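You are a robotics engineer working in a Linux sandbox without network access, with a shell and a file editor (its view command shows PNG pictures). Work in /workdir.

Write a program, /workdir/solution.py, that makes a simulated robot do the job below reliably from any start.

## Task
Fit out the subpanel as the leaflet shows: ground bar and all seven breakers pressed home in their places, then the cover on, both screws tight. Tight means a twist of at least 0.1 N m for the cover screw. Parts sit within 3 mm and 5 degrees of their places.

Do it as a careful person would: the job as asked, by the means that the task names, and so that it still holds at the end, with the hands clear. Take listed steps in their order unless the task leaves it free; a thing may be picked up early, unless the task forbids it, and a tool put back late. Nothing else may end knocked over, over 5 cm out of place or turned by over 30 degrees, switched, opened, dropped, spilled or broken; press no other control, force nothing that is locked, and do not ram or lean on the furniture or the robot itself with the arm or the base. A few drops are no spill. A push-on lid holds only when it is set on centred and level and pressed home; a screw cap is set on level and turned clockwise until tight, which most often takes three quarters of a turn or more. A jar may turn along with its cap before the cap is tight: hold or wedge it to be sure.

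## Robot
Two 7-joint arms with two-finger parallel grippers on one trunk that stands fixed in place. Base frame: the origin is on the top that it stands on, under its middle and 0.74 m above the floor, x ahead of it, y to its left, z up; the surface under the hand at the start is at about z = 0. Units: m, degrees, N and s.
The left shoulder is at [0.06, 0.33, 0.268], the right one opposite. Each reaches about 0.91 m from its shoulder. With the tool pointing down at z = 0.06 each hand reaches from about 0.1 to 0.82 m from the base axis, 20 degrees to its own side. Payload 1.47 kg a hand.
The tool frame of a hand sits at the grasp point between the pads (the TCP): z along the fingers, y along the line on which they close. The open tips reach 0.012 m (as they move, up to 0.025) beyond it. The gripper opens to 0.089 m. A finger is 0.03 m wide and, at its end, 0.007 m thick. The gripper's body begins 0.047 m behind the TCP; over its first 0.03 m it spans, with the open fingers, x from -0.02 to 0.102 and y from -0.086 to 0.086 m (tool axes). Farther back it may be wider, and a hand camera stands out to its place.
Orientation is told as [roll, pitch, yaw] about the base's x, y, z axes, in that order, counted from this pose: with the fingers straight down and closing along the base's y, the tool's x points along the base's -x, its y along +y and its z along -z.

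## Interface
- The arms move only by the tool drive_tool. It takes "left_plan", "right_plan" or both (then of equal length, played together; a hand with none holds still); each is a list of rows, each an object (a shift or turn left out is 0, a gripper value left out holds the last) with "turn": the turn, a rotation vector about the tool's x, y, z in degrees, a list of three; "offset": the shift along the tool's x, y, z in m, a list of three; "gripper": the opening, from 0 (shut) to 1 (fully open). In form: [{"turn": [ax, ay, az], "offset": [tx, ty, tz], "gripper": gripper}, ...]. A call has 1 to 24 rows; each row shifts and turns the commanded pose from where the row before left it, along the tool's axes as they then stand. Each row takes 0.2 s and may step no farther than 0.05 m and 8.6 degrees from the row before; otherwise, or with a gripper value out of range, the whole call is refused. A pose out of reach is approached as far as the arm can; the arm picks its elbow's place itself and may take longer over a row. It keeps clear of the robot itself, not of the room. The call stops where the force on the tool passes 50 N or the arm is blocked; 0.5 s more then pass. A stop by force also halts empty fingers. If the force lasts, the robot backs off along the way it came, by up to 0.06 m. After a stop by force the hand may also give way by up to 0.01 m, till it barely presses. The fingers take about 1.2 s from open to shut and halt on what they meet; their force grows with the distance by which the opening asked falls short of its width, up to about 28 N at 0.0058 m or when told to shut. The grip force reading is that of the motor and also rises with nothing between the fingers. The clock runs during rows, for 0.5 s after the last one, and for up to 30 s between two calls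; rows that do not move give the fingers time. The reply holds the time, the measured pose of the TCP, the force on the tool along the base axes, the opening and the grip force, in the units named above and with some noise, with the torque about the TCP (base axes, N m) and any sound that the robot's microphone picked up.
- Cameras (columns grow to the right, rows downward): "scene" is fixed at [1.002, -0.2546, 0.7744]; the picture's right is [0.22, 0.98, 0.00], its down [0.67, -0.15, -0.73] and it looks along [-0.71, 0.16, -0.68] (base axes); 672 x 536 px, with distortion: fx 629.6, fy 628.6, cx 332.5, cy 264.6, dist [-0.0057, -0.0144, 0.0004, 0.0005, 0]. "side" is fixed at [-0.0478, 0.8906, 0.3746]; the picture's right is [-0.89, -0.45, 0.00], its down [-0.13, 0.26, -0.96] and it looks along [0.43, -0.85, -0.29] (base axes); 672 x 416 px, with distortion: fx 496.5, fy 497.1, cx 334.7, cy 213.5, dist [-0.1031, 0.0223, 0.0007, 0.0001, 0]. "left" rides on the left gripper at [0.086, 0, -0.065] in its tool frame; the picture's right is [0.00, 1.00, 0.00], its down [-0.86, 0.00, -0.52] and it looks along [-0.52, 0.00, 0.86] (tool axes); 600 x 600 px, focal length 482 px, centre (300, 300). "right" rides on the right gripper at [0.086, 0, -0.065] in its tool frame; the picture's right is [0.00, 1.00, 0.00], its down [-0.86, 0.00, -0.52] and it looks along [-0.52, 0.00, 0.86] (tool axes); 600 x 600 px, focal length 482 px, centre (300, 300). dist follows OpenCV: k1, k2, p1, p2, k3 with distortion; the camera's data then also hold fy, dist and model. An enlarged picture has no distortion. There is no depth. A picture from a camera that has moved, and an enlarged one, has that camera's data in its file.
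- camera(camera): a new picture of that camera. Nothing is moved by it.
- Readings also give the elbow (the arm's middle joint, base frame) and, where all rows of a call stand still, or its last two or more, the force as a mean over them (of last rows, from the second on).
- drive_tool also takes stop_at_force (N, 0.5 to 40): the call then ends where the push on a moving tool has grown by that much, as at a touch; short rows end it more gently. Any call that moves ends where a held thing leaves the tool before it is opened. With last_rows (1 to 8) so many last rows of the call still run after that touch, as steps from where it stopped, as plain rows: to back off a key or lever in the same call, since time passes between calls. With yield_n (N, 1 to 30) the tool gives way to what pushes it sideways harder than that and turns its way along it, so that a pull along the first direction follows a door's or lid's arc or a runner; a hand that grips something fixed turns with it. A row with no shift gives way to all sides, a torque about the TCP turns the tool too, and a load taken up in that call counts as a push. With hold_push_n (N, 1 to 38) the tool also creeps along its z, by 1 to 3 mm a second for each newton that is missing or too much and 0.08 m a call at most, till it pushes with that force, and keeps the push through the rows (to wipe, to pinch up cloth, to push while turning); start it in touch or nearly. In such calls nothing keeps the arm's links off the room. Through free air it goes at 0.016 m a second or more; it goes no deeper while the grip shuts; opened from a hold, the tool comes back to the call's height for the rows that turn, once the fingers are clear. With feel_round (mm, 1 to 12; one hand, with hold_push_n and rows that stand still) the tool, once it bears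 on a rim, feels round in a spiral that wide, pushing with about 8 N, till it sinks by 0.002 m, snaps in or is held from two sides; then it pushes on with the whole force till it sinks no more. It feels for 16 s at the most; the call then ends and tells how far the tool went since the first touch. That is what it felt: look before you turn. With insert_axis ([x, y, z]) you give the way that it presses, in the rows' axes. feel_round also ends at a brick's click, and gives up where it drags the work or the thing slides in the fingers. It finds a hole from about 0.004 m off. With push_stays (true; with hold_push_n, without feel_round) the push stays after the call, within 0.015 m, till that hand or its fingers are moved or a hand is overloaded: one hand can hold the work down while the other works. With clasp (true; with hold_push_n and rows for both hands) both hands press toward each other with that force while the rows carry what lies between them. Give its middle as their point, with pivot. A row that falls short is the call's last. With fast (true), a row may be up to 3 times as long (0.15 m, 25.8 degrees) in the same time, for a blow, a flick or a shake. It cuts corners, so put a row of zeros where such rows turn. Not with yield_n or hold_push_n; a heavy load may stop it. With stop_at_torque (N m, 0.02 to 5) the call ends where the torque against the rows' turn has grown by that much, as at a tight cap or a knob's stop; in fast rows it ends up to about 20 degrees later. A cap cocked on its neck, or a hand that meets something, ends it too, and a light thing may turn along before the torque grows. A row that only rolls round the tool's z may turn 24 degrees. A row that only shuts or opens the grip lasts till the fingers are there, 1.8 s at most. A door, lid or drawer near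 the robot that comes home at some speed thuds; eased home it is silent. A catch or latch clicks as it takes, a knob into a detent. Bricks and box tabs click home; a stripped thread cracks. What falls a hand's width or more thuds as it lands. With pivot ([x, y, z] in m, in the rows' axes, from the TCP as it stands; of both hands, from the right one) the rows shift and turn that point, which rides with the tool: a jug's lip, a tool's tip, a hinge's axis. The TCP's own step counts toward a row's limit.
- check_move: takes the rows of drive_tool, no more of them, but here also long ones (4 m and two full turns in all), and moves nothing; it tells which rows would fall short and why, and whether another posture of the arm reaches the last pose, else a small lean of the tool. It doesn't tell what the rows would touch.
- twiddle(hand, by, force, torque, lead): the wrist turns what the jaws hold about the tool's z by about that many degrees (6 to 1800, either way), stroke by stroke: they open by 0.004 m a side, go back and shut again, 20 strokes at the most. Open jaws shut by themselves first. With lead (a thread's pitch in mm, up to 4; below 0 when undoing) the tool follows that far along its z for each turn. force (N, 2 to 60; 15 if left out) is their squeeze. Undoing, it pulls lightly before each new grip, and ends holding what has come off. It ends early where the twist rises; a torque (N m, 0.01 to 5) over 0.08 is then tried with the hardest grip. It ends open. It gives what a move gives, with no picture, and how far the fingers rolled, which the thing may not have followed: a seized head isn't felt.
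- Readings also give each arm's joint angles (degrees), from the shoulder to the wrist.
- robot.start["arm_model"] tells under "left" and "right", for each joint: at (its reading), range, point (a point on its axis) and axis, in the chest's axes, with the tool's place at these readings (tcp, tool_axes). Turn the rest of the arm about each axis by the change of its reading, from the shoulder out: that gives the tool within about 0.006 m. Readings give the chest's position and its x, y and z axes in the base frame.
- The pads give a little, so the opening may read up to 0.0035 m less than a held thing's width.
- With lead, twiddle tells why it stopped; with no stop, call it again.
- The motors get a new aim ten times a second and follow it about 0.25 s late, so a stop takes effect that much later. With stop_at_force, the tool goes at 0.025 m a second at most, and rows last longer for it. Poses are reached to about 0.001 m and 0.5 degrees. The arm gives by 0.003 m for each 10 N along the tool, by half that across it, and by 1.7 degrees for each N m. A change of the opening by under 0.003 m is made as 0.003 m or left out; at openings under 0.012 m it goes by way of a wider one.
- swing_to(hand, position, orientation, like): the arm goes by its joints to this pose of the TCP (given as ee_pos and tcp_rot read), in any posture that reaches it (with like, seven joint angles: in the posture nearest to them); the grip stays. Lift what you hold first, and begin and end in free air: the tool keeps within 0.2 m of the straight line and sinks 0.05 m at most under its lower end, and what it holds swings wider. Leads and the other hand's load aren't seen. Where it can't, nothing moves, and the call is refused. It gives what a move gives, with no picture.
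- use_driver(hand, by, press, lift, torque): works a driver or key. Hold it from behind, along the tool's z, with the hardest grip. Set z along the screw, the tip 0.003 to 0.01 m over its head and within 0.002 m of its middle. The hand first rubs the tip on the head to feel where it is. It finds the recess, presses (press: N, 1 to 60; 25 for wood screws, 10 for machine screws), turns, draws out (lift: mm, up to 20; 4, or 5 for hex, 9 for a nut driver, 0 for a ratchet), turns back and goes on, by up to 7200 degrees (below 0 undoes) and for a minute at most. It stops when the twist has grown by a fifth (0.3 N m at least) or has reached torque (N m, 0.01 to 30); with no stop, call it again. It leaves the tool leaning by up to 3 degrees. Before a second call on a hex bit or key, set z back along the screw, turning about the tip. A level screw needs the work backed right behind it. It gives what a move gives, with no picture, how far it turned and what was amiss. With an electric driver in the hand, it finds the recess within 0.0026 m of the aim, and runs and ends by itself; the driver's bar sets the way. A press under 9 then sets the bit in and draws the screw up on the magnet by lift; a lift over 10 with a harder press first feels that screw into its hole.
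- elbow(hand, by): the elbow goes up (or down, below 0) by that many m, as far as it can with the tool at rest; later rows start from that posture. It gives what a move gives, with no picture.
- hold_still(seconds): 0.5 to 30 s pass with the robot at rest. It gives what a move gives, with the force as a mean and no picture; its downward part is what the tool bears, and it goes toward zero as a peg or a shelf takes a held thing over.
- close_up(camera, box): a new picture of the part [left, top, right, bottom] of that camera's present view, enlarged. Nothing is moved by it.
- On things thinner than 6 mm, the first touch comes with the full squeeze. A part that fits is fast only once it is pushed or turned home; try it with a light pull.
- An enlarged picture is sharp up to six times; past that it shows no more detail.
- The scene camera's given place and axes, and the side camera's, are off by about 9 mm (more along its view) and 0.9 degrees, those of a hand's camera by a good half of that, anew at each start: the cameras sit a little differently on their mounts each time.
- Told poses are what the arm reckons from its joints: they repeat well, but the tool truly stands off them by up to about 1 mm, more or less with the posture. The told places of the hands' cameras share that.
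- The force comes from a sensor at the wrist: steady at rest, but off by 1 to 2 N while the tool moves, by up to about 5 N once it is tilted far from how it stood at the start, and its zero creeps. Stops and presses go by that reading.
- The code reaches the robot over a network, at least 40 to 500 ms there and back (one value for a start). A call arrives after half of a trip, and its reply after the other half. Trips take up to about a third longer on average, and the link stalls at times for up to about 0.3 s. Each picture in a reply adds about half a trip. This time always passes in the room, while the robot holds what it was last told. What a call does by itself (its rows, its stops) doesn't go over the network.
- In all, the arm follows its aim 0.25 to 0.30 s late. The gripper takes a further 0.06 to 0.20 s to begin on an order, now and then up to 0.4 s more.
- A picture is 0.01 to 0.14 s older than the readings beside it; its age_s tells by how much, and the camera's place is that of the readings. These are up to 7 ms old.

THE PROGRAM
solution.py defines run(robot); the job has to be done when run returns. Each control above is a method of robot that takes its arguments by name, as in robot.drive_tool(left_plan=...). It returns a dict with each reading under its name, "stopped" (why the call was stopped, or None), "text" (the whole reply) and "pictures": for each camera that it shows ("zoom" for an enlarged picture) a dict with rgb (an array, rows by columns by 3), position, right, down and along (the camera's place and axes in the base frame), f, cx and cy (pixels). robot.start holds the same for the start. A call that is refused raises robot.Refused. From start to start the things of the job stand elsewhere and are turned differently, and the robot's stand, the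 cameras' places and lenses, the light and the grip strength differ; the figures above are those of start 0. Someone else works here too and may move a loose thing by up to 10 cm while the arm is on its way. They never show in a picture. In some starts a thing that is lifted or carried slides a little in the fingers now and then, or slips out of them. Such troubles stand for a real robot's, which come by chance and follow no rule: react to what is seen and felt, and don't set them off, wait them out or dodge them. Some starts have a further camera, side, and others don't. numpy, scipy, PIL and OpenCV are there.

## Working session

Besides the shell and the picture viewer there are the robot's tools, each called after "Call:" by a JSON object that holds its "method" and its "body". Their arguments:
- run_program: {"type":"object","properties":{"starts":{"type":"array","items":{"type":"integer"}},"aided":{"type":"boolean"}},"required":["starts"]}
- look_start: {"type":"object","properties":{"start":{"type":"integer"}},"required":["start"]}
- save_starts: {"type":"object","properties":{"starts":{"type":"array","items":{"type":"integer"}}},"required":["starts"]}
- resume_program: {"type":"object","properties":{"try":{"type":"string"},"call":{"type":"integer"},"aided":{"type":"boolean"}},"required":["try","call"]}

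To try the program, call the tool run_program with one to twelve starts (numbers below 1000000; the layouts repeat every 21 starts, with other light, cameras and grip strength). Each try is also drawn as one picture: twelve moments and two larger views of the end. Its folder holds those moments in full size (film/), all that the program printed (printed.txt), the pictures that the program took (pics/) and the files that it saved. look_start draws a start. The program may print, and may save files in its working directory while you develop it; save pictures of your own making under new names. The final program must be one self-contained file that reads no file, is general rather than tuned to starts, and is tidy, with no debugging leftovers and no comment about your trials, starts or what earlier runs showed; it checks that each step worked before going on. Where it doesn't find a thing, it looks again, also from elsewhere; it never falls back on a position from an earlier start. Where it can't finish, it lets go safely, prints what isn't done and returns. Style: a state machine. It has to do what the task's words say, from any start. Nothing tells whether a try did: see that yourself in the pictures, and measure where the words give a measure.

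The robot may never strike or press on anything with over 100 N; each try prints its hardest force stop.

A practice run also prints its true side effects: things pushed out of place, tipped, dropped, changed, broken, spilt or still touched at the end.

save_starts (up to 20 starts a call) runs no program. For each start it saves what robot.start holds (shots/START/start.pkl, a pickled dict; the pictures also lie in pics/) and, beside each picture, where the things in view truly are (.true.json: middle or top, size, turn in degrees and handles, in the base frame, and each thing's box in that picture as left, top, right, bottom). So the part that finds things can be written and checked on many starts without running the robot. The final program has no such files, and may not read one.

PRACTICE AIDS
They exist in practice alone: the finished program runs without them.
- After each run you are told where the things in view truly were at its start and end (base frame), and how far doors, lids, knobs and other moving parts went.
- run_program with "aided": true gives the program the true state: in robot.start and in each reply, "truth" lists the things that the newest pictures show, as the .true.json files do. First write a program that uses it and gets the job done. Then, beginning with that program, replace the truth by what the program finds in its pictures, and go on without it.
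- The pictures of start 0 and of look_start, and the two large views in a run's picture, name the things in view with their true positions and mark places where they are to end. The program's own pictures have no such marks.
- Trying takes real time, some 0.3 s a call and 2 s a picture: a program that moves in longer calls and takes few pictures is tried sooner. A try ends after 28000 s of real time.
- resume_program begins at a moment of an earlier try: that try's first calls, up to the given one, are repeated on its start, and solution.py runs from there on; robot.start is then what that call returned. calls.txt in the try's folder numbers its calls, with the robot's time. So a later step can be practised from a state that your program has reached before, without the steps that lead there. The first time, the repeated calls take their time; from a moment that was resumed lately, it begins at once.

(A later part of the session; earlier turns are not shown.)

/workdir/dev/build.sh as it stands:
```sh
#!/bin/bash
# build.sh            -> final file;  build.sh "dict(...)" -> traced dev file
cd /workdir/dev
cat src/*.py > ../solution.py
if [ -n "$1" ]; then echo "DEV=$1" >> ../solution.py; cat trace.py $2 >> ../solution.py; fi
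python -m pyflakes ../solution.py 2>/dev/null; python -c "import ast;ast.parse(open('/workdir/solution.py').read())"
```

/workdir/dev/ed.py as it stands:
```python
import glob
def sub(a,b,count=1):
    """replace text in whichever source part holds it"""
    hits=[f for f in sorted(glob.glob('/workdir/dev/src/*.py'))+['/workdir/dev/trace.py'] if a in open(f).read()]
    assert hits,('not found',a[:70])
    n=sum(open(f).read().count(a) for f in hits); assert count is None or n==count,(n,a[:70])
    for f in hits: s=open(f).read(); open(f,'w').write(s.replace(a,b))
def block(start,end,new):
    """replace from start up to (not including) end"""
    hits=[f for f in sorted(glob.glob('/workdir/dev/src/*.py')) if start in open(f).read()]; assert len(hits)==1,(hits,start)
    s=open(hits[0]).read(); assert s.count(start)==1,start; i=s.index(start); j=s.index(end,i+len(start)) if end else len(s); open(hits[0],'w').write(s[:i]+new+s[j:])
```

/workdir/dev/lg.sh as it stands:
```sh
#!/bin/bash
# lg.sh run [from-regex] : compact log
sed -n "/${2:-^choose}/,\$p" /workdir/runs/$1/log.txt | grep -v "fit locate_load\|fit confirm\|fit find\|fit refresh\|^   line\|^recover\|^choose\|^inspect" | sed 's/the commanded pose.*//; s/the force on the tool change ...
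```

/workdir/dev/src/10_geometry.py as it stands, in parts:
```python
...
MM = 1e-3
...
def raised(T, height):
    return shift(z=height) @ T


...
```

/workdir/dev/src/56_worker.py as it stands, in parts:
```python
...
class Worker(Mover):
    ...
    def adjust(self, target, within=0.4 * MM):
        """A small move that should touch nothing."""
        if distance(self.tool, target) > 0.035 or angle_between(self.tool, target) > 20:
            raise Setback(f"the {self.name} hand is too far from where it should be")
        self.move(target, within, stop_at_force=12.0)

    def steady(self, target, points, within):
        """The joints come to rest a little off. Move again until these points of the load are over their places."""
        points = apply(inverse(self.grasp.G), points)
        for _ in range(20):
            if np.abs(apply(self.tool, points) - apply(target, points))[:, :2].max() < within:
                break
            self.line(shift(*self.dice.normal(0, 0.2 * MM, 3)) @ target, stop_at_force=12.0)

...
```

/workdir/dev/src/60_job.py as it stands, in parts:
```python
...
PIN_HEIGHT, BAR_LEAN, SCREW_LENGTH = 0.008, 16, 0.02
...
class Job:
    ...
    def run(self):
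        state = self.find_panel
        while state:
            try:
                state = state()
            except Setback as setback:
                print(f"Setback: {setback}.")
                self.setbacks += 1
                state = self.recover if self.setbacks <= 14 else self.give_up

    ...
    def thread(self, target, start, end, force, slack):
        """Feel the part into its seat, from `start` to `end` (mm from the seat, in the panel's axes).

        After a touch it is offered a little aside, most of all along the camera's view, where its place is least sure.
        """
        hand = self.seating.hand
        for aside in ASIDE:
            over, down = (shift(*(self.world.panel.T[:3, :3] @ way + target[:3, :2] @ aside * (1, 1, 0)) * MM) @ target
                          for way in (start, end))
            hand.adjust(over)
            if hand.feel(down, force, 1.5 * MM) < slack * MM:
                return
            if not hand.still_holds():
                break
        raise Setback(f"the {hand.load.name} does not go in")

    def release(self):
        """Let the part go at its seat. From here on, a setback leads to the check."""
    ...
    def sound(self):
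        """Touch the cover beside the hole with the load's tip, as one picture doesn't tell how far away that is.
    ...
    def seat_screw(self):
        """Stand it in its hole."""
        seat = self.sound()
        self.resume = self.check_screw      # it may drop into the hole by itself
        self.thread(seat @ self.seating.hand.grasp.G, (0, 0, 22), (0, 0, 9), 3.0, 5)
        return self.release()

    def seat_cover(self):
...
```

Call:
{"method": "resume_program", "body": {"try": "029_start25", "call": 558}}

```text
start 25: the program ran to its end; ended at 956 s after 9 calls; force stops 0; side effects: none; picture: runs/040_start25/film.png
truly, at the start (base frame, m): steel cover middle [0.319, 0.102, 0.011], turned -5.0 degrees; red double breaker middle [0.24, 0.816, 0.027], turned -3.0 degrees; yellow breaker middle [0.073, 0.653, 0.013], turned 24.0 degrees; yellow breaker middle [0.357, 0.824, 0.013], turned -28.0 degrees; blue breaker middle [0.109, 0.82, 0.013], turned -48.0 degrees; green breaker middle [0.479, 0.477, 0.013], turned 45.0 degrees; yellow breaker middle [0.231, 0.7, 0.013], turned 39.0 degrees; blue breaker middle [0.342, 0.657, 0.035], turned 100.0 degrees; ground bar middle [0.527, 0.742, 0.006], turned 61.0 degrees; cover screw middle [0.417, 0.723, 0.004], turned 139.0 degrees; cover screw middle [0.474, 0.602, 0.004], turned 1.0 degrees; red handwheel middle [0.38, -0.037, 0.01], turned -90.0 degrees; blue handwheel middle [0.45, -0.037, 0.01], turned -90.0 degrees; blue handwheel middle [0.31, -0.037, 0.01], turned -90.0 degrees; bonnet nut middle [0.38, -0.107, 0.008], turned -90.0 degrees; bonnet nut middle [0.45, -0.107, 0.008], turned -90.0 degrees
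truly, at the end (base frame, m): steel cover middle [0.345, 0.44, 0.069], turned -90.0 degrees; red double breaker middle [0.345, 0.524, 0.047], turned -90.0 degrees; yellow breaker middle [0.345, 0.37, 0.047], turned -90.0 degrees; yellow breaker middle [0.345, 0.482, 0.047], turned -90.0 degrees; blue breaker middle [0.345, 0.342, 0.047], turned -90.0 degrees; green breaker middle [0.345, 0.398, 0.047], turned -90.0 degrees; yellow breaker middle [0.345, 0.454, 0.047], turned -90.0 degrees; blue breaker middle [0.345, 0.426, 0.047], turned -90.0 degrees; ground bar middle [0.283, 0.44, 0.038], turned 90.0 degrees; cover screw middle [0.276, 0.565, 0.058], turned 27.0 degrees; cover screw middle [0.474, 0.602, 0.004], turned 1.0 degrees; screw block middle [0.208, 0.568, 0.007], turned -90.0 degrees; red handwheel middle [0.38, -0.037, 0.01], turned -90.0 degrees; blue handwheel middle [0.31, -0.037, 0.01], turned -90.0 degrees; blue handwheel middle [0.45, -0.037, 0.01], turned -90.0 degrees; red handwheel middle [0.24, -0.037, 0.01], turned -90.0 degrees
dev stop
```

```bash
cd /workdir; cut -c1-200 runs/040_start25/log.txt | head -20; sed -n '/^seat_screw call 546/,/^check_screw/p' runs/029_start25/log.txt | grep -v "^   fit" | sed 's/the commanded pose.*F \[/ F [/' | cut -c1-330; sed -n 555,562p runs/040_start25/calls.txt; grep -c . runs/029_start25/calls.txt; grep -c REFUSED runs/029_start25/log.txt
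```

```text
before [276.4 564.6  90.2] [-0.2  0.2  0.7]
   line left left [ 0.5  0.7 -1.2] a0.1
check_screw call 560 t 945 cpu 1
   fit panel_in panel+ pic563 share 0.87 d[-0.1 -0.7 -0.6] a0.1
   fit panel_in panel+ pic565 share 0.89 d[-0.4  0.1 -0.8] a0.1
   fit panel_in panel+ pic567 share 0.78 d[ 0.5 -0.1  0.4] a0.1
   height_of_screw 0.0035
seat_screw call 546 t 928 cpu 93
   locate_load left by left d[-0.1 -0.  -0.1] a0.0 trust 0.0
   line left left [-0.9  0.7  0.2] a0.5
   line left left [ 0.9 -0.  -0.8] a0.5
   [550] drive_tool left {'stop_at_force': 3.0} ["stopped in row 8 (left hand): the force on the tool changed by as much as was asked;  F [-0.3, 0.0, 1.4] z 0.101 o 0.0104
   line left left [ 0.1 -0.7 -8.6] a0.3
   feel left left [ 0.1 -0.7 -8.6] a0.3 F[-0.3  0.   1.4]
   line left left [-0.1 -0.3  0. ] a0.0
   line left left [0.4 0.3 0.3] a0.4
   line left left [0.  0.3 0.1] a0.5
   [554] drive_tool left {'stop_at_force': 3.0} ["stopped in row 6 (left hand): the force on the tool changed by as much as was asked;  F [-0.2, 0.0, 0.9] z 0.0974 o 0.0104
   line left left [ 0.1 -0.4 -7.4] a0.3
   feel left left [ 0.1 -0.4 -7.4] a0.3 F[-0.2  0.   0.9]
   line left left [-0.3  0.8 -0. ] a0.4
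   line left left [-0.3 -0.5  0.1] a0.3
   line left left [ 0.7 -0.  -0.2] a0.6
   line left left [ 0.8 -0.1 -0.1] a0.4
   feel left left [ 0.8 -0.1 -0.1] a0.4 F[-0.3  0.5  0.9]
   [559] drive_tool left {} ['stopped in row 1 (left hand): the force on the tool passed its limit at 91 N (the readings are from after the stop);  F [-0.2, -0.1, 0.8] z 0.0905 o 0.0224
   line left left [0.4 0.7 0. ] a0.3
check_screw call 560 t 944 cpu 94
555 938.3 s drive_tool
556 940.7 s drive_tool
557 941.8 s drive_tool
558 943.0 s drive_tool
559 944.1 s drive_tool
560 945.3 s drive_tool
561 947.2 s drive_tool
562 948.4 s swing_to
673
1
```

```bash
cd /workdir; grep -H "passed its limit" runs/*/log.txt | sed 's/the commanded pose.*F \[/ F [/; s/(the readings are from after the stop)//; s/runs.//; s/.log.txt//' | cut -c1-220; echo; grep -c "^check_screw\|^tighten" runs/0[23]*/log.txt | grep -v ":0" | tr '\n' ' '
```

```text
029_start25:   [559] drive_tool left {} ['stopped in row 1 (left hand): the force on the tool passed its limit at 91 N ;  F [-0.2, -0.1, 0.8] z 0.0905 o 0.0224

runs/029_start21/log.txt:5 runs/029_start22/log.txt:4 runs/029_start23/log.txt:5 runs/029_start25/log.txt:4 runs/029_start29/log.txt:4 runs/029_start32/log.txt:4 runs/029_start38/log.txt:4 runs/034_start21/log.txt:2 
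```

```bash
cd /workdir/dev; python - <<'EOF'
from ed import *
sub('''        After a touch it is offered a little aside, most of all along the camera's view, where its place is least sure.
        """''','''        After a touch it is offered a little aside, most of all along the camera's view, where its place is least sure.
        Gives the tool's pose at the end.
        """''')
sub('''< slack * MM:
                return
''','''< slack * MM:
                return down
''')
sub('''        """Stand it in its hole."""
        seat = self.sound()
        self.resume = self.check_screw      # it may drop into the hole by itself
        self.thread(seat @ self.seating.hand.grasp.G, (0, 0, 22), (0, 0, 9), 3.0, 5)
        return self.release()
''','''        """Feel it into its hole, and let it go from higher up, so that the fingers are clear when the thread takes it."""
        hand, seat = self.seating.hand, self.sound()
        self.resume = self.check_screw      # it may drop into the hole by itself
        entered = raised(self.thread(seat @ hand.grasp.G, (0, 0, 22), (0, 0, 9), 3.0, 5), 5.5 * MM)
        hand.adjust(entered, 1 * MM)
        hand.steady(entered, np.array([(0, 0, SCREW_LENGTH)]), 0.35 * MM)
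        return self.release()
''')
EOF
grep -n "def screw_height" -A22 src/*.py | cut -d- -f3- | cut -c1-170; ./build.sh "dict(setbacks=9)"; cp -r src src_bak_run041
(nohup bash -c 'for i in $(seq 1 150); do free -m | awk "NR==2{print \$3,\$7}"; sleep 60; done' > /tmp/mem.txt 2>&1 &)
```

```text
src/43_hunt.py:161:def screw_height(shots, panels, seat):
    """How far a screw stands above its seat, or None if the hole is empty. Each picture has its own pose of the panel."""
    steps, total = np.mgrid[-1:1.1:0.25, -1:1.1:0.25, -0.5:11:0.5].reshape(3, -1).T, 0
    for shot, panel in zip(shots, panels):
        poses = np.tile(panel[0] @ seat, (len(steps), 1, 1))
        witness = Witness("screw", shot, poses[0, :3, 3] + (0, 0, 0.025), Solids([panel]), shot.robot)
        witness.focus(0.4)
        poses[:, :3, 3] += steps * MM
        total += witness.rate(poses)
    scores = total[:, 1] / np.maximum(total[:, 2], 0.3) - 0.03 * np.hypot(*steps[:, :2].T)
    return steps[scores.argmax(), 2] * MM if scores.max() > 0.38 else None


LEAST_RATING = {"screw": (0.3, 0.36), "bar": (0.15, 0.6), "cover": (0.0, 0.5)}        # of colours and of edges
FLAT = np.array((1, 1, 0, 0, 0, 1))     # the steps that leave a thing lying as it does


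class Hunt:
    """A random search of an area for the pose of a thing that several pictures bear out best."""

    def __init__(self, kind, shots, area, robot, things):
        self.kind, self.shape, self.dice = kind, SHAPES[kind], np.random.default_rng(0)
        self.skin, self.area, self.shots, self.others = probes_of(kind)[0], area, shots, robot + things
```

Call:
{"method": "run_program", "body": {"starts": [63,65,68,72,73,76,79,82,64]}}

```text
start 63: the program ran to its end; ended at 2387 s after 1133 calls; force stops 0; side effects: pb driver is still touched; picture: runs/041_start63/film.png
truly, at the start (base frame, m): steel cover middle [0.38, -0.362, 0.011], turned -92.0 degrees; red double breaker middle [0.446, 0.112, 0.027], turned -174.0 degrees; yellow breaker middle [0.346, 0.17, 0.013], turned -94.0 degrees; yellow breaker middle [0.121, 0.165, 0.013], turned 101.0 degrees; blue breaker middle [0.097, -0.103, 0.013], turned 48.0 degrees; green breaker middle [0.222, 0.183, 0.013], turned -159.0 degrees; yellow breaker middle [0.221, 0.288, 0.035], turned -74.0 degrees; blue breaker middle [0.213, 0.381, 0.013], turned -139.0 degrees; ground bar middle [0.342, 0.304, 0.006], turned 69.0 degrees; cover screw middle [0.475, 0.036, 0.004], turned -5.0 degrees; cover screw middle [0.261, 0.107, 0.004], turned 39.0 degrees; subpanel leaflet middle [0.6, -0.035, 0.133], turned -91.0 degrees; screw block middle [0.208, 0.068, 0.007], turned -90.0 degrees; subpanel screwdriver middle [0.215, -0.126, 0.015], turned -76.0 degrees
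truly, at the end (base frame, m): steel cover middle [0.346, -0.06, 0.069], turned -90.0 degrees; red double breaker middle [0.345, 0.024, 0.047], turned -90.0 degrees; yellow breaker middle [0.345, -0.018, 0.047], turned -90.0 degrees; yellow breaker middle [0.345, -0.13, 0.047], turned -90.0 degrees; blue breaker middle [0.345, -0.074, 0.047], turned -89.0 degrees; green breaker middle [0.345, -0.102, 0.047], turned -90.0 degrees; yellow breaker middle [0.345, -0.046, 0.047], turned -90.0 degrees; blue breaker middle [0.345, -0.158, 0.047], turned -90.0 degrees; ground bar middle [0.283, -0.06, 0.038], turned 90.0 degrees; cover screw middle [0.276, 0.065, 0.055], turned -66.0 degrees; cover screw middle [0.414, -0.184, 0.058], turned 29.0 degrees; subpanel screwdriver middle [0.27, 0.066, 0.179], turned 172.0 degrees; screw block middle [0.211, 0.068, 0.007], turned -93.0 degrees; subpanel leaflet middle [0.6, -0.035, 0.133], turned -91.0 degrees
dev stop

start 65: the program ran to its end; ended at 1922 s after 1043 calls; force stops 0; side effects: none; picture: runs/041_start65/film.png
truly, at the start (base frame, m): steel cover middle [0.366, 0.033, 0.011], turned -176.0 degrees; red double breaker middle [0.461, 0.496, 0.027], turned -4.0 degrees; yellow breaker middle [0.32, 0.616, 0.013], turned -105.0 degrees; yellow breaker middle [0.47, 0.61, 0.013], turned 109.0 degrees; blue breaker middle [0.341, 0.735, 0.013], turned -165.0 degrees; green breaker middle [0.601, 0.626, 0.013], turned -147.0 degrees; yellow breaker middle [0.181, 0.699, 0.013], turned 102.0 degrees; blue breaker middle [0.025, 0.502, 0.013], turned 138.0 degrees; ground bar middle [0.459, 0.736, 0.006], turned -64.0 degrees; cover screw middle [0.527, 0.673, 0.004], turned 19.0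 degrees; cover screw middle [0.138, 0.437, 0.004], turned 122.0 degrees; red handwheel middle [0.38, -0.137, 0.01], turned -90.0 degrees; blue handwheel middle [0.45, -0.137, 0.01], turned -90.0 degrees; blue handwheel middle [0.31, -0.137, 0.01], turned -90.0 degrees; bonnet nut middle [0.38, -0.207, 0.008], turned -90.0 degrees; bonnet nut middle [0.45, -0.207, 0.008], turned -90.0 degrees
truly, at the end (base frame, m): steel cover middle [0.345, 0.341, 0.069], turned -90.0 degrees; red double breaker middle [0.345, 0.424, 0.047], turned -90.0 degrees; yellow breaker middle [0.345, 0.382, 0.047], turned -90.0 degrees; yellow breaker middle [0.345, 0.354, 0.047], turned -90.0 degrees; blue breaker middle [0.345, 0.326, 0.047], turned -90.0 degrees; green breaker middle [0.345, 0.298, 0.047], turned -90.0 degrees; yellow breaker middle [0.345, 0.27, 0.047], turned -90.0 degrees; blue breaker middle [0.345, 0.242, 0.047], turned -90.0 degrees; ground bar middle [0.283, 0.34, 0.038], turned -90.0 degrees; cover screw middle [0.276, 0.465, 0.052], turned -136.0 degrees; cover screw middle [0.414, 0.215, 0.052], turned 171.0 degrees; water manifold middle [0.331, -0.54, 0.039], turned -90.0 degrees; screw block middle [0.208, 0.468, 0.007], turned -90.0 degrees; manifold leaflet middle [0.614, -0.54, 0.133], turned -90.0 degrees; valve cartridge middle [0.315, -0.282, 0.028], turned -90.0 degrees; valve cartridge middle [0.255, -0.282, 0.028], turned -90.0 degrees
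The subpanel is fitted out.

start 68: the program ran to its end; ended at 1933 s after 1034 calls; force stops 0; side effects: none; picture: runs/041_start68/film.png
truly, at the start (base frame, m): steel cover middle [0.315, 0.126, 0.011], turned 16.0 degrees; red double breaker middle [0.49, 0.715, 0.027], turned 177.0 degrees; yellow breaker middle [0.071, 0.714, 0.013], turned -52.0 degrees; yellow breaker middle [0.226, 0.746, 0.013], turned 45.0 degrees; blue breaker middle [0.37, 0.698, 0.013], turned 177.0 degrees; green breaker middle [0.425, 0.85, 0.013], turned -18.0 degrees; yellow breaker middle [0.415, 0.608, 0.035], turned 69.0 degrees; blue breaker middle [0.11, 0.54, 0.013], turned 116.0 degrees; ground bar middle [0.472, 0.491, 0.006], turned -132.0 degrees; cover screw middle [0.346, 0.821, 0.004], turned 16.0 degrees; blue handwheel middle [0.45, -0.037, 0.01], turned -90.0 degrees; red handwheel middle [0.38, -0.037, 0.01], turned -90.0 degrees; blue handwheel middle [0.31, -0.037, 0.01], turned -90.0 degrees; bonnet nut middle [0.45, -0.107, 0.008], turned -90.0 degrees; bonnet nut middle [0.38, -0.107, 0.008], turned -90.0 degrees; bonnet nut middle [0.31, -0.107, 0.008], turned -90.0 degrees
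truly, at the end (base frame, m): steel cover middle [0.345, 0.44, 0.069], turned -90.0 degrees; red double breaker middle [0.345, 0.524, 0.047], turned -90.0 degrees; yellow breaker middle [0.345, 0.454, 0.047], turned -90.0 degrees; yellow breaker middle [0.345, 0.37, 0.047], turned -90.0 degrees; blue breaker middle [0.345, 0.426, 0.047], turned -90.0 degrees; green breaker middle [0.345, 0.398, 0.047], turned -90.0 degrees; yellow breaker middle [0.345, 0.482, 0.047], turned -90.0 degrees; blue breaker middle [0.345, 0.342, 0.047], turned -90.0 degrees; cover screw middle [0.413, 0.316, 0.052], turned 175.0 degrees; cover screw middle [0.276, 0.565, 0.052], turned -32.0 degrees; water manifold middle [0.331, -0.44, 0.039], turned -90.0 degrees; screw block middle [0.208, 0.568, 0.007], turned -90.0 degrees; subpanel screwdriver middle [0.207, 0.377, 0.015], turned -90.0 degrees; gauge block middle [0.315, -0.79, 0.008], turned -90.0 degrees; manifold leaflet middle [0.614, -0.44, 0.133], turned -90.0 degrees; subpanel leaflet middle [0.631, 0.442, 0.133], turned -89.0 degrees
The subpanel is fitted out.

start 72: the program ran to its end; ended at 1362 s after 733 calls; force stops 0; side effects: none; picture: runs/041_start72/film.png
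truly, at the start (base frame, m): steel cover middle [0.213, 0.016, 0.011], turned -170.0 degrees; red double breaker middle [0.415, 0.694, 0.027], turned 58.0 degrees; yellow breaker middle [0.142, 0.579, 0.013], turned 127.0 degrees; yellow breaker middle [0.473, 0.54, 0.013], turned 91.0 degrees; blue breaker middle [0.117, 0.446, 0.013], turned -48.0 degrees; green breaker middle [0.291, 0.674, 0.013], turned -80.0 degrees; yellow breaker middle [0.146, 0.694, 0.013], turned 170.0 degrees; blue breaker middle [0.347, 0.533, 0.013], turned -1.0 degrees; ground bar middle [0.218, 0.772, 0.006], turned 171.0 degrees; cover screw middle [0.138, 0.207, 0.004], turned 135.0 degrees; cover screw middle [0.455, 0.446, 0.004], turned 1.0 degrees; subpanel leaflet middle [0.603, 0.257, 0.133], turned -89.0 degrees; rubber mallet middle [0.81, -0.12, 0.169], turned 90.0 degrees; red handwheel middle [0.24, -0.137, 0.01], turned -90.0 degrees; subpanel screwdriver middle [0.206, 0.282, 0.015], turned -86.0 degrees
truly, at the end (base frame, m): steel cover middle [0.344, 0.341, 0.069], turned -90.0 degrees; red double breaker middle [0.345, 0.424, 0.047], turned -90.0 degrees; yellow breaker middle [0.345, 0.27, 0.047], turned -90.0 degrees; yellow breaker middle [0.345, 0.382, 0.047], turned -90.0 degrees; blue breaker middle [0.345, 0.242, 0.047], turned -90.0 degrees; green breaker middle [0.345, 0.298, 0.047], turned -90.0 degrees; yellow breaker middle [0.345, 0.354, 0.047], turned -90.0 degrees; blue breaker middle [0.345, 0.326, 0.047], turned -90.0 degrees; ground bar middle [0.283, 0.34, 0.038], turned -90.0 degrees; cover screw middle [0.276, 0.465, 0.058], turned -119.0 degrees; cover screw middle [0.455, 0.446, 0.004], turned 1.0 degrees; red handwheel middle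 [0.38, -0.137, 0.01], turned -90.0 degrees; blue handwheel middle [0.31, -0.137, 0.01], turned -90.0 degrees; blue handwheel middle [0.45, -0.137, 0.01], turned -90.0 degrees; bonnet nut middle [0.38, -0.207, 0.008], turned -90.0 degrees; bonnet nut middle [0.31, -0.207, 0.008], turned -90.0 degrees
dev stop

start 73: the program did not end by itself; ended at 988 s after 344 calls; force stops 0; side effects: pb range on the floor; picture: runs/041_start73/film.png
truly, at the start (base frame, m): steel cover middle [0.38, -0.3, 0.011], turned -172.0 degrees; red double breaker middle [0.587, 0.344, 0.027], turned 63.0 degrees; yellow breaker middle [0.13, 0.036, 0.013], turned -89.0 degrees; yellow breaker middle [0.213, 0.372, 0.013], turned -147.0 degrees; blue breaker middle [0.446, 0.347, 0.013], turned -97.0 degrees; green breaker middle [0.091, 0.193, 0.013], turned 71.0 degrees; yellow breaker middle [0.221, 0.26, 0.013], turned 22.0 degrees; blue breaker middle [0.357, 0.464, 0.013], turned 1.0 degrees; ground bar middle [0.315, 0.326, 0.006], turned 79.0 degrees; cover screw middle [0.136, 0.108, 0.004], turned -101.0 degrees; cover screw middle [0.368, 0.362, 0.004], turned 119.0 degrees; subpanel leaflet middle [0.615, 0.05, 0.133], turned -91.0 degrees; subpanel screwdriver middle [0.22, -0.046, 0.015], turned -87.0 degrees; screw block middle [0.208, 0.168, 0.007], turned -90.0 degrees
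truly, at the end (base frame, m): steel cover middle [0.38, -0.3, 0.011], turned -172.0 degrees; red double breaker middle [1.046, 1.002, -0.713], turned -75.0 degrees; yellow breaker middle [0.13, 0.036, 0.013], turned -89.0 degrees; yellow breaker middle [0.213, 0.372, 0.013], turned -147.0 degrees; blue breaker middle [0.446, 0.347, 0.013], turned -97.0 degrees; green breaker middle [0.091, 0.193, 0.013], turned 71.0 degrees; yellow breaker middle [0.221, 0.26, 0.013], turned 22.0 degrees; blue breaker middle [0.357, 0.464, 0.013], turned 1.0 degrees; ground bar middle [0.283, 0.04, 0.038], turned 90.0 degrees; cover screw middle [0.136, 0.108, 0.004], turned -101.0 degrees; cover screw middle [0.368, 0.362, 0.004], turned 119.0 degrees; subpanel screwdriver middle [0.22, -0.046, 0.015], turned -87.0 degrees; subpanel leaflet middle [0.615, 0.05, 0.133], turned -91.0 degrees; screw block middle [0.208, 0.168, 0.007], turned -90.0 degrees

start 76: the program ran to its end; ended at 1988 s after 1095 calls; force stops 0; side effects: none; picture: runs/041_start76/film.png
truly, at the start (base frame, m): steel cover middle [0.275, -0.244, 0.011], turned 179.0 degrees; red double breaker middle [0.603, 0.334, 0.027], turned 0.0 degrees; yellow breaker middle [0.105, 0.184, 0.013], turned 37.0 degrees; yellow breaker middle [0.204, 0.386, 0.013], turned 129.0 degrees; blue breaker middle [0.447, 0.262, 0.013], turned 50.0 degrees; green breaker middle [0.463, 0.023, 0.013], turned -80.0 degrees; yellow breaker middle [0.335, 0.298, 0.013], turned 87.0 degrees; blue breaker middle [0.247, 0.26, 0.013], turned -51.0 degrees; ground bar middle [0.336, 0.413, 0.006], turned 173.0 degrees; cover screw middle [0.098, 0.037, 0.004], turned 177.0 degrees; cover screw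 middle [0.241, 0.068, 0.004], turned 144.0 degrees; subpanel leaflet middle [0.624, 0.04, 0.133], turned -90.0 degrees; subpanel screwdriver middle [0.195, -0.036, 0.015], turned -90.0 degrees; screw block middle [0.208, 0.168, 0.007], turned -90.0 degrees
truly, at the end (base frame, m): steel cover middle [0.345, 0.041, 0.069], turned -90.0 degrees; red double breaker middle [0.345, 0.124, 0.047], turned -90.0 degrees; yellow breaker middle [0.345, 0.054, 0.047], turned -90.0 degrees; yellow breaker middle [0.345, -0.03, 0.047], turned -90.0 degrees; blue breaker middle [0.345, 0.026, 0.047], turned -90.0 degrees; green breaker middle [0.345, -0.002, 0.047], turned -90.0 degrees; yellow breaker middle [0.345, 0.082, 0.047], turned -90.0 degrees; blue breaker middle [0.345, -0.058, 0.047], turned -90.0 degrees; ground bar middle [0.283, 0.04, 0.038], turned -90.0 degrees; cover screw middle [0.414, -0.084, 0.052], turned -77.0 degrees; cover screw middle [0.276, 0.165, 0.052], turned 52.0 degrees; valve cartridge middle [0.315, -0.582, 0.028], turned -90.0 degrees; valve cartridge middle [0.255, -0.582, 0.028], turned -90.0 degrees; valve cartridge middle [0.375, -0.582, 0.028], turned -90.0 degrees; bonnet nut middle [0.31, -0.507, 0.008], turned -90.0 degrees; cartridge block middle [0.345, -0.582, 0.007], turned -90.0 degrees
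The subpanel is fitted out.

start 79: the program ran to its end; ended at 2375 s after 923 calls; force stops 0; side effects: none; picture: runs/041_start79/film.png
truly, at the start (base frame, m): steel cover middle [0.368, -0.087, 0.011], turned 4.0 degrees; red double breaker middle [0.053, 0.439, 0.027], turned 71.0 degrees; yellow breaker middle [0.159, 0.53, 0.013], turned -19.0 degrees; yellow breaker middle [0.397, 0.512, 0.013], turned -156.0 degrees; blue breaker middle [0.283, 0.637, 0.013], turned -17.0 degrees; green breaker middle [0.295, 0.516, 0.013], turned -166.0 degrees; yellow breaker middle [0.07, 0.651, 0.013], turned -78.0 degrees; blue breaker middle [0.223, 0.41, 0.013], turned -29.0 degrees; ground bar middle [0.526, 0.622, 0.006], turned 149.0 degrees; cover screw middle [0.409, 0.329, 0.004], turned 175.0 degrees; cover screw middle [0.145, 0.238, 0.004], turned 159.0 degrees; subpanel leaflet middle [0.574, 0.24, 0.133], turned -90.0 degrees; rubber mallet middle [0.76, -0.22, 0.169], turned 90.0 degrees; blue handwheel middle [0.4, -0.237, 0.01], turned -90.0 degrees; subpanel screwdriver middle [0.159, 0.099, 0.015], turned -83.0 degrees; red handwheel middle [0.33, -0.237, 0.01], turned -90.0 degrees
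truly, at the end (base frame, m): steel cover middle [0.295, 0.24, 0.069], turned -90.0 degrees; red double breaker middle [0.295, 0.324, 0.047], turned -90.0 degrees; yellow breaker middle [0.295, 0.17, 0.047], turned -90.0 degrees; yellow breaker middle [0.295, 0.254, 0.047], turned -90.0 degrees; blue breaker middle [0.295, 0.226, 0.047], turned -90.0 degrees; green breaker middle [0.295, 0.198, 0.047], turned -90.0 degrees; yellow breaker middle [0.295, 0.282, 0.047], turned -90.0 degrees; blue breaker middle [0.295, 0.142, 0.047], turned -90.0 degrees; ground bar middle [0.233, 0.24, 0.038], turned 90.0 degrees; cover screw middle [0.409, 0.329, 0.004], turned 175.0 degrees; cover screw middle [0.232, 0.503, 0.004], turned 92.0 degrees; screw block middle [0.158, 0.368, 0.007], turned -90.0 degrees; water manifold middle [0.281, -0.64, 0.039], turned -90.0 degrees; valve cartridge middle [0.325, -0.382, 0.028], turned -90.0 degrees; valve cartridge middle [0.265, -0.382, 0.028], turned -90.0 degrees; valve cartridge middle [0.385, -0.382, 0.028], turned -90.0 degrees
dev stop

start 82: the program ran to its end; ended at 2361 s after 1042 calls; force stops 0; side effects: none; picture: runs/041_start82/film.png
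truly, at the start (base frame, m): steel cover middle [0.299, -0.177, 0.011], turned -4.0 degrees; red double breaker middle [0.463, 0.225, 0.027], turned 93.0 degrees; yellow breaker middle [0.399, 0.579, 0.013], turned -171.0 degrees; yellow breaker middle [0.291, 0.383, 0.013], turned 139.0 degrees; blue breaker middle [0.407, 0.401, 0.013], turned 65.0 degrees; green breaker middle [0.127, 0.461, 0.013], turned 141.0 degrees; yellow breaker middle [0.277, 0.567, 0.013], turned 132.0 degrees; blue breaker middle [0.582, 0.501, 0.013], turned 132.0 degrees; ground bar middle [0.486, 0.531, 0.006], turned -98.0 degrees; cover screw middle [0.432, 0.318, 0.004], turned -1.0 degrees; cover screw middle [0.167, 0.55, 0.004], turned 48.0 degrees; subpanel leaflet middle [0.62, 0.129, 0.133], turned -90.0 degrees; screw block middle [0.208, 0.268, 0.007], turned -90.0 degrees; subpanel screwdriver middle [0.178, 0.099, 0.015], turned -102.0 degrees; rubber mallet middle [0.81, -0.32, 0.169], turned 90.0 degrees; blue handwheel middle [0.45, -0.337, 0.01], turned -90.0 degrees
truly, at the end (base frame, m): steel cover middle [0.346, 0.14, 0.069], turned -90.0 degrees; red double breaker middle [0.345, 0.224, 0.047], turned -90.0 degrees; yellow breaker middle [0.345, 0.154, 0.047], turned -90.0 degrees; yellow breaker middle [0.345, 0.07, 0.047], turned -90.0 degrees; blue breaker middle [0.345, 0.126, 0.047], turned -90.0 degrees; green breaker middle [0.345, 0.098, 0.047], turned -90.0 degrees; yellow breaker middle [0.345, 0.182, 0.047], turned -90.0 degrees; blue breaker middle [0.345, 0.042, 0.047], turned -90.0 degrees; ground bar middle [0.283, 0.14, 0.038], turned 90.0 degrees; cover screw middle [0.276, 0.264, 0.052], turned -59.0 degrees; cover screw middle [0.413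, 0.016, 0.052], turned 123.0 degrees; valve cartridge middle [0.315, -0.482, 0.028], turned -90.0 degrees; valve cartridge middle [0.255, -0.482, 0.028], turned -90.0 degrees; valve cartridge middle [0.375, -0.482, 0.028], turned -90.0 degrees; cartridge block middle [0.345, -0.482, 0.007], turned -90.0 degrees; valve cartridge middle [0.435, -0.482, 0.028], turned -90.0 degrees
The subpanel is fitted out.

start 64: the program ran to its end; ended at 1821 s after 963 calls; force stops 0; side effects: none; picture: runs/041_start64/film.png
truly, at the start (base frame, m): steel cover middle [0.327, -0.083, 0.011], turned -168.0 degrees; red double breaker middle [0.472, 0.193, 0.027], turned 97.0 degrees; yellow breaker middle [0.126, 0.643, 0.013], turned -57.0 degrees; yellow breaker middle [0.401, 0.602, 0.013], turned 123.0 degrees; blue breaker middle [0.374, 0.462, 0.013], turned -82.0 degrees; green breaker middle [0.47, 0.35, 0.013], turned -154.0 degrees; yellow breaker middle [0.602, 0.555, 0.013], turned 141.0 degrees; blue breaker middle [0.277, 0.532, 0.013], turned -73.0 degrees; ground bar middle [0.473, 0.524, 0.008], turned -78.0 degrees; cover screw middle [0.288, 0.419, 0.004], turned -39.0 degrees; cover screw middle [0.304, 0.057, 0.004], turned 167.0 degrees; subpanel leaflet middle [0.624, 0.24, 0.133], turned -90.0 degrees; subpanel screwdriver middle [0.206, 0.143, 0.015], turned -60.0 degrees; red handwheel middle [0.38, -0.237, 0.01], turned -90.0 degrees; blue handwheel middle [0.45, -0.237, 0.01], turned -90.0 degrees; blue handwheel middle [0.31, -0.237, 0.01], turned -90.0 degrees
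truly, at the end (base frame, m): steel cover middle [0.346, 0.24, 0.069], turned -90.0 degrees; red double breaker middle [0.345, 0.324, 0.047], turned -90.0 degrees; yellow breaker middle [0.345, 0.17, 0.047], turned -90.0 degrees; yellow breaker middle [0.345, 0.254, 0.047], turned -90.0 degrees; blue breaker middle [0.345, 0.226, 0.047], turned -90.0 degrees; green breaker middle [0.345, 0.198, 0.047], turned -90.0 degrees; yellow breaker middle [0.345, 0.282, 0.047], turned -90.0 degrees; blue breaker middle [0.345, 0.142, 0.047], turned -90.0 degrees; ground bar middle [0.283, 0.24, 0.038], turned -90.0 degrees; cover screw middle [0.276, 0.365, 0.052], turned 155.0 degrees; cover screw middle [0.414, 0.116, 0.052], turned -172.0 degrees; water manifold middle [0.331, -0.64, 0.039], turned -90.0 degrees; valve cartridge middle [0.315, -0.382, 0.028], turned -90.0 degrees; valve cartridge middle [0.255, -0.382, 0.028], turned -90.0 degrees; valve cartridge middle [0.375, -0.382, 0.028], turned -90.0 degrees; cartridge block middle [0.345, -0.382, 0.007], turned -90.0 degrees
The subpanel is fitted out.
```

```bash
cd /workdir; sort -n /tmp/mem.txt | tail -1; for n in 63 64 65 68 72 73 76 79 82; do echo "== $n"; grep "^>>" runs/041_start$n/log.txt | sed 's/^>> //; s/Setback: //; s/^Done: \(.*\)\./[\1]/; s/ breaker in slots\? / /; s/the //g' | cut -c1-70 | uniq -c | sed 's/^ *1 //; s/^ *//' | tr '\n' ' '; echo; done; cat runs/041_start73/printed.txt | tail -5
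```

```text
3942 42
== 63
right arm was stopped on its way: stopped (right hand): held thing lef [ground bar on its holder] [red 1 and 2] [yellow 3] [yellow 4] [blue 5] [green 6] left arm was stopped on its way: stopped (left hand): held thing left  [yellow 7] [blue 8] [cover on box] right arm was stopped on its way: stopped (right hand): held thing lef something is in way of right hand. screw does not lie as it did. 2 screw is not where it was seen. [near screw in its hole] [far screw in its hole] screw does not go down. 3 right hand was stopped: it is out of reach. right hand was stopped: stopped in row 1 (right hand): arm was blocked 2 right hand was stopped: it is out of reach. screwdriver was stopped: stopped in row 1 (right hand): arm was blocke right hand was stopped: it is out of reach. screwdriver has shifted in right hand. 
== 64
left hand has missed ground bar and closed to 4 mm. [ground bar on its holder] [red 1 and 2] [yellow 3] [yellow 4] [blue 5] [green 6] [yellow 7] [blue 8] [cover on box] [near screw in its hole] [far screw in its hole] [near screw tight] screw does not go down. [far screw tight] [screwdriver back in its place] The subpanel is fitted out. 
== 65
right arm was stopped on its way: stopped (right hand): held thing lef [ground bar on its holder] [red 1 and 2] [yellow 3] [yellow 4] [blue 5] [green 6] 2 left arm was stopped on its way: stopped (left hand): held thing left  [yellow 7] [blue 8] [cover on box] [near screw in its hole] [far screw in its hole] there is no way to pick up screwdriver. left arm was stopped on its way: stopped (left hand): held thing left  [near screw tight] screw does not go down. [far screw tight] [screwdriver back in its place] The subpanel is fitted out. 
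== 68
[ground bar on its holder] [red 1 and 2] [yellow 3] [yellow 4] 2 left arm was stopped on its way: stopped (left hand): held thing left  [blue 5] [green 6] [yellow 7] [blue 8] [cover on box] [near screw in its hole] screw does not lie as it did. [far screw in its hole] [near screw tight] [far screw tight] [screwdriver back in its place] The subpanel is fitted out. 
== 72
[ground bar on its holder] [red 1 and 2] [yellow 3] [yellow 4] [blue 5] [green 6] [yellow 7] [blue 8] [cover on box] [near screw in its hole] 10 there is no way to pick up screw. 
== 73
[ground bar on its holder] left arm was stopped on its way: stopped (left hand): held thing left  2 no red breaker is in sight. 
== 76
[ground bar on its holder] red breaker has shifted in right hand. [red 1 and 2] [yellow 3] left arm was stopped on its way: stopped (left hand): held thing left  [yellow 4] [blue 5] [green 6] [yellow 7] [blue 8] left hand was stopped: stopped in row 3 (left hand): held thing left t [cover on box] [near screw in its hole] [far screw in its hole] screw does not go down. [near screw tight] screw does not go down. [far screw tight] [screwdriver back in its place] The subpanel is fitted out. 
== 79
[ground bar on its holder] [red 1 and 2] [yellow 3] [yellow 4] left arm was stopped on its way: stopped (left hand): held thing left  [blue 5] [green 6] left hand was stopped: stopped in row 3 (left hand): held thing left t yellow breaker does not lie as it did. [yellow 7] [blue 8] [cover on box] 5 screw is not where it was seen. no screw is in sight. 2 screw is not where it was seen. left hand has missed screw and closed to 0 mm. screw is not where it was seen. 
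== 82
pictures don't show ground bar on its holder. [ground bar on its holder] [red 1 and 2] [yellow 3] [yellow 4] blue breaker does not lie as it did. [blue 5] left hand was stopped: stopped in row 3 (left hand): held thing left t [green 6] [yellow 7] left hand was stopped: stopped in row 3 (left hand): held thing left t [blue 8] [cover on box] [near screw in its hole] [far screw in its hole] screw does not go down. [near screw tight] 2 screw does not go down. [far screw tight] [screwdriver back in its place] The subpanel is fitted out. 
```

```bash
cd /workdir; ls -l --time-style=+%H:%M runs/041_start*/log.txt | awk '{print $6,$7}' | tr '\n' ' '; echo; awk 'NR%8==0' /tmp/mem.txt | tr '\n' ';'; echo; for n in 63 64 65 68 72 73 76 79 82; do grep " cpu " runs/041_start$n/log.txt | tail -1; done; dev/lg.sh 041_start73 "Done: ground" | head -30
```

```text
15:10 runs/041_start63/log.txt 15:02 runs/041_start64/log.txt 15:05 runs/041_start65/log.txt 15:04 runs/041_start68/log.txt 14:54 runs/041_start72/log.txt 14:47 runs/041_start73/log.txt 15:06 runs/041_start76/log.txt 15:10 runs/041_start79/log.txt 15:10 runs/041_start82/log.txt 
2974 1009;3932 52;3648 336;3420 564;1728 2256;313 3671;292 3692;293 3690;290 3693;287 3697;286 3698;283 3700;282 3702;282 3701;280 3704;279 3705;277 3707;279 3704;
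recover call 1128 t 2386 cpu 260
finish call 961 t 1815 cpu 138
finish call 1039 t 1913 cpu 190
finish call 1030 t 1923 cpu 166
recover call 729 t 1357 cpu 156
search call 326 t 915 cpu 388
finish call 1093 t 1981 cpu 175
recover call 918 t 2374 cpu 506
finish call 1032 t 2349 cpu 178
>> Done: ground bar on its holder.
pick call 108 t 212
   fit pick red pic111 share 0.96 d[-0.5  0.1 -0. ] a0.2
   feel left left [-0.5 -0.1 -1. ] a0.5 F[-0.2  0.4 -0.1]
   close_on left red 74.0/74.0 at [577.6 350.8  42.7] lean 0 G [  0.  -15.4  23. ] r[-90. -90.   0.] F[-1.   0.6  0.7]
regrip call 116 t 228
   locate_load left by left d[-0.6  0.2  1.1] a0.5 trust 1.0
   [120] swing_to left {} ['heard: thud', 'stopped (left hand): the held thing left the tool; 
>> Setback: the left arm was stopped on its way: stopped (left hand): the held thing left the tool; 
search call 120 t 236
   [121]  left {} ['heard: thud, thud'] F [-0.3, 0.1, 0.1] z 0.4061 o 0.0887
   fit polish red pic124 share 0.46 d[-1.3  0.2 -0.9] a4.0
   polish red pics[124, 126, 128] NONE [0.22, 0.36, 1.54] at [457.7 184.5  79.1] tilt 145
   fit polish red pic124 share 0.55 d[0.5 1.5 0.1] a4.8
   polish red pics[124, 126, 128] NONE [0.66, 0.46, 0.88] at [402.1 155.3  49.4] tilt 88
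   fit polish red pic124 share 0.62 d[-0.9 -3.  -0.4] a3.7
   polish red pics[124, 126, 128] NONE [0.32, 0.45, 1.13] at [456.8 158.8  77.6] tilt 145
   fit polish red pic130 share 0.60 d[-0.6 -1.3 -0.7] a2.0
   polish red pics[130, 133, 136] NONE [0.42, 0.43, 2.4] at [417.2 126.9  41.3] tilt 155
   fit polish red pic130 share 0.67 d[-0.9 -0.2 -1.4] a1.5
   polish red pics[130, 133, 136] NONE [0.44, 0.49, 2.28] at [415.  112.3  36.4] tilt 130
   fit polish red pic130 share 0.59 d[-3.9  2.6 -7.3] a4.5
   polish red pics[130, 133, 136] NONE [0.44, 0.43, 2.33] at [418.7 134.7  44.3] tilt 145
   fit polish red pic139 share 0.50 d[-0.3 -0.3 -2.4] a2.0
   polish red pics[139, 141, 143] NONE [0.16, 0.37, 2.38] at [479.7 338.1  59.6] tilt 93
   fit polish red pic139 share 0.49 d[-1.3 -2.6 -1.8] a0.7
   polish red pics[139, 141, 143] NONE [0.12, 0.4, 2.49] at [478.8 344.5  53.3] tilt 112
   fit polish red pic139 share 0.49 d[ 0.1 -0.5 -0.4] a0.6
   polish red pics[139, 141, 143] NONE [0.13, 0.43, 2.49] at [477.3 342.5  51.8] tilt 112
   fit polish red pic145 share 0.47 d[-0.1 -0.4 -0.8] a0.6
```

```bash
cd /workdir; dev/lg.sh 041_start63 "Done: far screw in" | grep -v "^stroke\|^   feel\|stop_at_force': 3\|stop_at_force': 2.5\|panel_in" | cut -c1-165 | head -75
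```

```text
>> Done: far screw in its hole.
search call 895 t 1916
   fit polish driver pic897 share 0.75 d[ 0.  -0.1 -0.4] a0.8
   polish driver pics[897, 901, 903] ok [0.92, 0.7, 3.0] at [ 214.8 -127.6   11.4] tilt 86
examine call 903 t 1937
   fit polish driver pic905 share 0.76 d[-0.2  0.1  0.1] a0.7
   polish driver pics[905, 909, 911] ok [0.86, 0.71, 3.0] at [ 215.3 -127.8   10.5] tilt 85
pick call 912 t 1960
   fit pick driver pic915 share 0.72 d[-0.2 -0.7  0. ] a0.4
   close_on left driver 33.5/32.0 at [203.8 -93.6  33.5] lean 9 G [-19.4   3.1 140.2] r[180.   86.4 171. ] F[-0.3  0.3  0.4]
regrip call 920 t 1990
   locate_load left by left d[ 1.5 -0.1 -1.7] a0.4 trust 0.0
   locate_load left by left d[ 0.   0.1 -0.2] a0.3 trust 0.0
   locate_load left by right d[ 0.6 -0.5  1.8] a0.4 trust 0.0
   close_on right driver 33.5/32.0 at [363.8  95.  270. ] lean 41 G [  0.    0.  185.7] r[180.   0.   0.] F[ 0.1  0.1 -0.7]
regrip call 933 t 2016
   locate_load right by right d[ 0.7 -0.1 -0.7] a0.6 trust 0.0
carry call 934 t 2016
   locate_load right by right d[ 0.6  0.1 -0.7] a0.4 trust 0.0
find_tip call 939 t 2027
   locate_load right by right d[ 0.3  0.2 -0.4] a0.2 trust 0.0
   sound load in tool [  2.3   0.6 182.3] r[179.7   0.1   0. ]
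   [954]  right {'hold_push_n': 10.0, 'stop_at_torque': 0.2} ['right hand out of reach, approached as far as the arm can: row 2 (row 2: joint 7 at its end (1 is at t
   drive_screw False h [1.7 1.8 6.4] q7 176 F[-0.2 -0.7  8.6] M[-0.27, 0.03, -0.04]
   [960]  right {'hold_push_n': 10.0, 'stop_at_torque': 0.2} ["right hand out of reach, approached as far as the arm can: row 2 (row 2: the arm would meet the robot'
   [961]  right {'hold_push_n': 10.0, 'stop_at_torque': 0.2} ["right hand out of reach, approached as far as the arm can: row 1 (row 1: the arm would meet the robot'
   drive_screw False h [1.3 0.1 7.2] q7 175 F[-0.1 -0.3  8.3] M[-0.1, 0.1, -0.04]
   [964]  right {'fast': True} ["right hand out of reach, approached as far as the arm can: row 1 (row 1: the arm would meet the robot's body; short by 0.002 m and 1
   [967]  right {'hold_push_n': 10.0, 'stop_at_torque': 0.2} ["right hand out of reach, approached as far as the arm can: row 1 (row 1: the arm would meet the robot'
   [968]  right {'hold_push_n': 10.0, 'stop_at_torque': 0.2} ["right hand out of reach, approached as far as the arm can: row 1 (row 1: the arm would meet the robot'
   drive_screw False h [-0.9 -0.2  9.4] q7 175 F[ 0.2  0.  -0.5] M[-0.05, 0.04, -0.03]
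>> Setback: the screw does not go down.
regrip call 969 t 2085
   locate_load right by right d[0.3 0.1 0.8] a0.5 trust 0.0
carry call 970 t 2085
   locate_load right by right d[ 0.1  0.1 -0.4] a0.2 trust 0.0
find_tip call 976 t 2099
   locate_load right by right d[ 0.1 -0.  -0.3] a0.0 trust 0.0
   sound load in tool [  3.3   0.8 182.6] r[179.6   0.4   0. ]
   [989]  right {'hold_push_n': 10.0, 'stop_at_torque': 0.2} ['right hand out of reach, approached as far as the arm can: row 2 (row 2: joint 7 at its end (1 is at t
   drive_screw False h [2.4 1.8 5.7] q7 175 F[ 1.  -0.6  9.8] M[-0.31, 0.0, -0.02]
   [995]  right {'hold_push_n': 10.0, 'stop_at_torque': 0.2} ["right hand out of reach, approached as far as the arm can: row 2 (row 2: the arm would meet the robot'
   [996]  right {'hold_push_n': 10.0, 'stop_at_torque': 0.2} ["right hand out of reach, approached as far as the arm can: row 1 (row 1: the arm would meet the robot'
   drive_screw False h [1.2 0.1 6.8] q7 176 F[-0.5  0.2  7.7] M[-0.14, 0.17, -0.05]
   [998]  right {'stop_at_force': 12.0} ["right hand out of reach, approached as far as the arm can: row 1 (row 1: the arm would meet the robot's body; short by 0.00
>> Setback: the right hand was stopped: it is out of reach.
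   [999]  right {} ["right hand out of reach, approached as far as the arm can: row 1 (row 1: the arm would meet the robot's body; short by 0.02 m and 0.0 degrees)"]
   [1000]  right {} ["right hand out of reach, approached as far as the arm can: row 1 (row 1: the arm would meet the robot's body; short by 0.02 m and 0.0 degrees)"
>> Setback: the right hand was stopped: it is out of reach.
regrip call 1000 t 2145
   locate_load right by right d[ 0.2  0.  -0.2] a0.4 trust 0.0
carry call 1001 t 2145
   locate_load right by right d[-0.1  0.1  0.3] a0.2 trust 0.0
find_tip call 1007 t 2159
   locate_load right by right d[-0.4  0.   0.6] a0.1 trust 0.0
   sound load in tool [  3.7   0.6 182.8] r[179.7   0.7   0. ]
   [1020]  right {'hold_push_n': 10.0, 'stop_at_torque': 0.2} ['right hand out of reach, approached as far as the arm can: row 2 (row 2: joint 7 at its end (1 is at 
   drive_screw False h [2.9 2.1 5.4] q7 176 F[ 0.5 -0.9  9.6] M[-0.33, -0.01, -0.03]
   [1026]  right {'hold_push_n': 10.0, 'stop_at_torque': 0.2} ["right hand out of reach, approached as far as the arm can: row 2 (row 2: the arm would meet the robot
   [1027]  right {'hold_push_n': 10.0, 'stop_at_torque': 0.2} ["right hand out of reach, approached as far as the arm can: row 1 (row 1: the arm would meet the robot
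   drive_screw False h [1.6 0.4 6.2] q7 176 F[-0.6 -0.4  7. ] M[-0.19, 0.21, -0.05]
   [1029]  right {'stop_at_force': 12.0} ["right hand out of reach, approached as far as the arm can: row 1 (row 1: the arm would meet the robot's body; short by 0.0
>> Setback: the right hand was stopped: it is out of reach.
   [1030]  right {} ["stopped in row 1 (right hand): the arm was blocked (arm near the robot's body); 
>> Setback: the right hand was stopped: stopped in row 1 (right hand): the arm was blocked (arm near the robot's body); 
regrip call 1030 t 2203
   locate_load right by right d[0.7 0.1 0.5] a0.2 trust 0.0
carry call 1031 t 2203
   locate_load right by right d[2.3 0.1 0.8] a0.3 trust 0.0
find_tip call 1036 t 2215
   locate_load right by right d[-0.   0.1  0.1] a0.1 trust 0.0
   sound load in tool [  6.3   0.5 186.2] r[179.9   1.2   0. ]
   [1050]  right {'hold_push_n': 10.0, 'stop_at_torque': 0.2} ['right hand out of reach, approached as far as the arm can: row 2 (row 2: joint 7 at its end (1 is at 
   drive_screw False h [-0.1  0.4  4.9] q7 175 F[-0.6 -0.7  8.6] M[-0.23, 0.13, -0.03]
   [1056]  right {'hold_push_n': 10.0, 'stop_at_torque': 0.2} ["right hand out of reach, approached as far as the arm can: row 2 (row 2: the arm would meet the robot
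```

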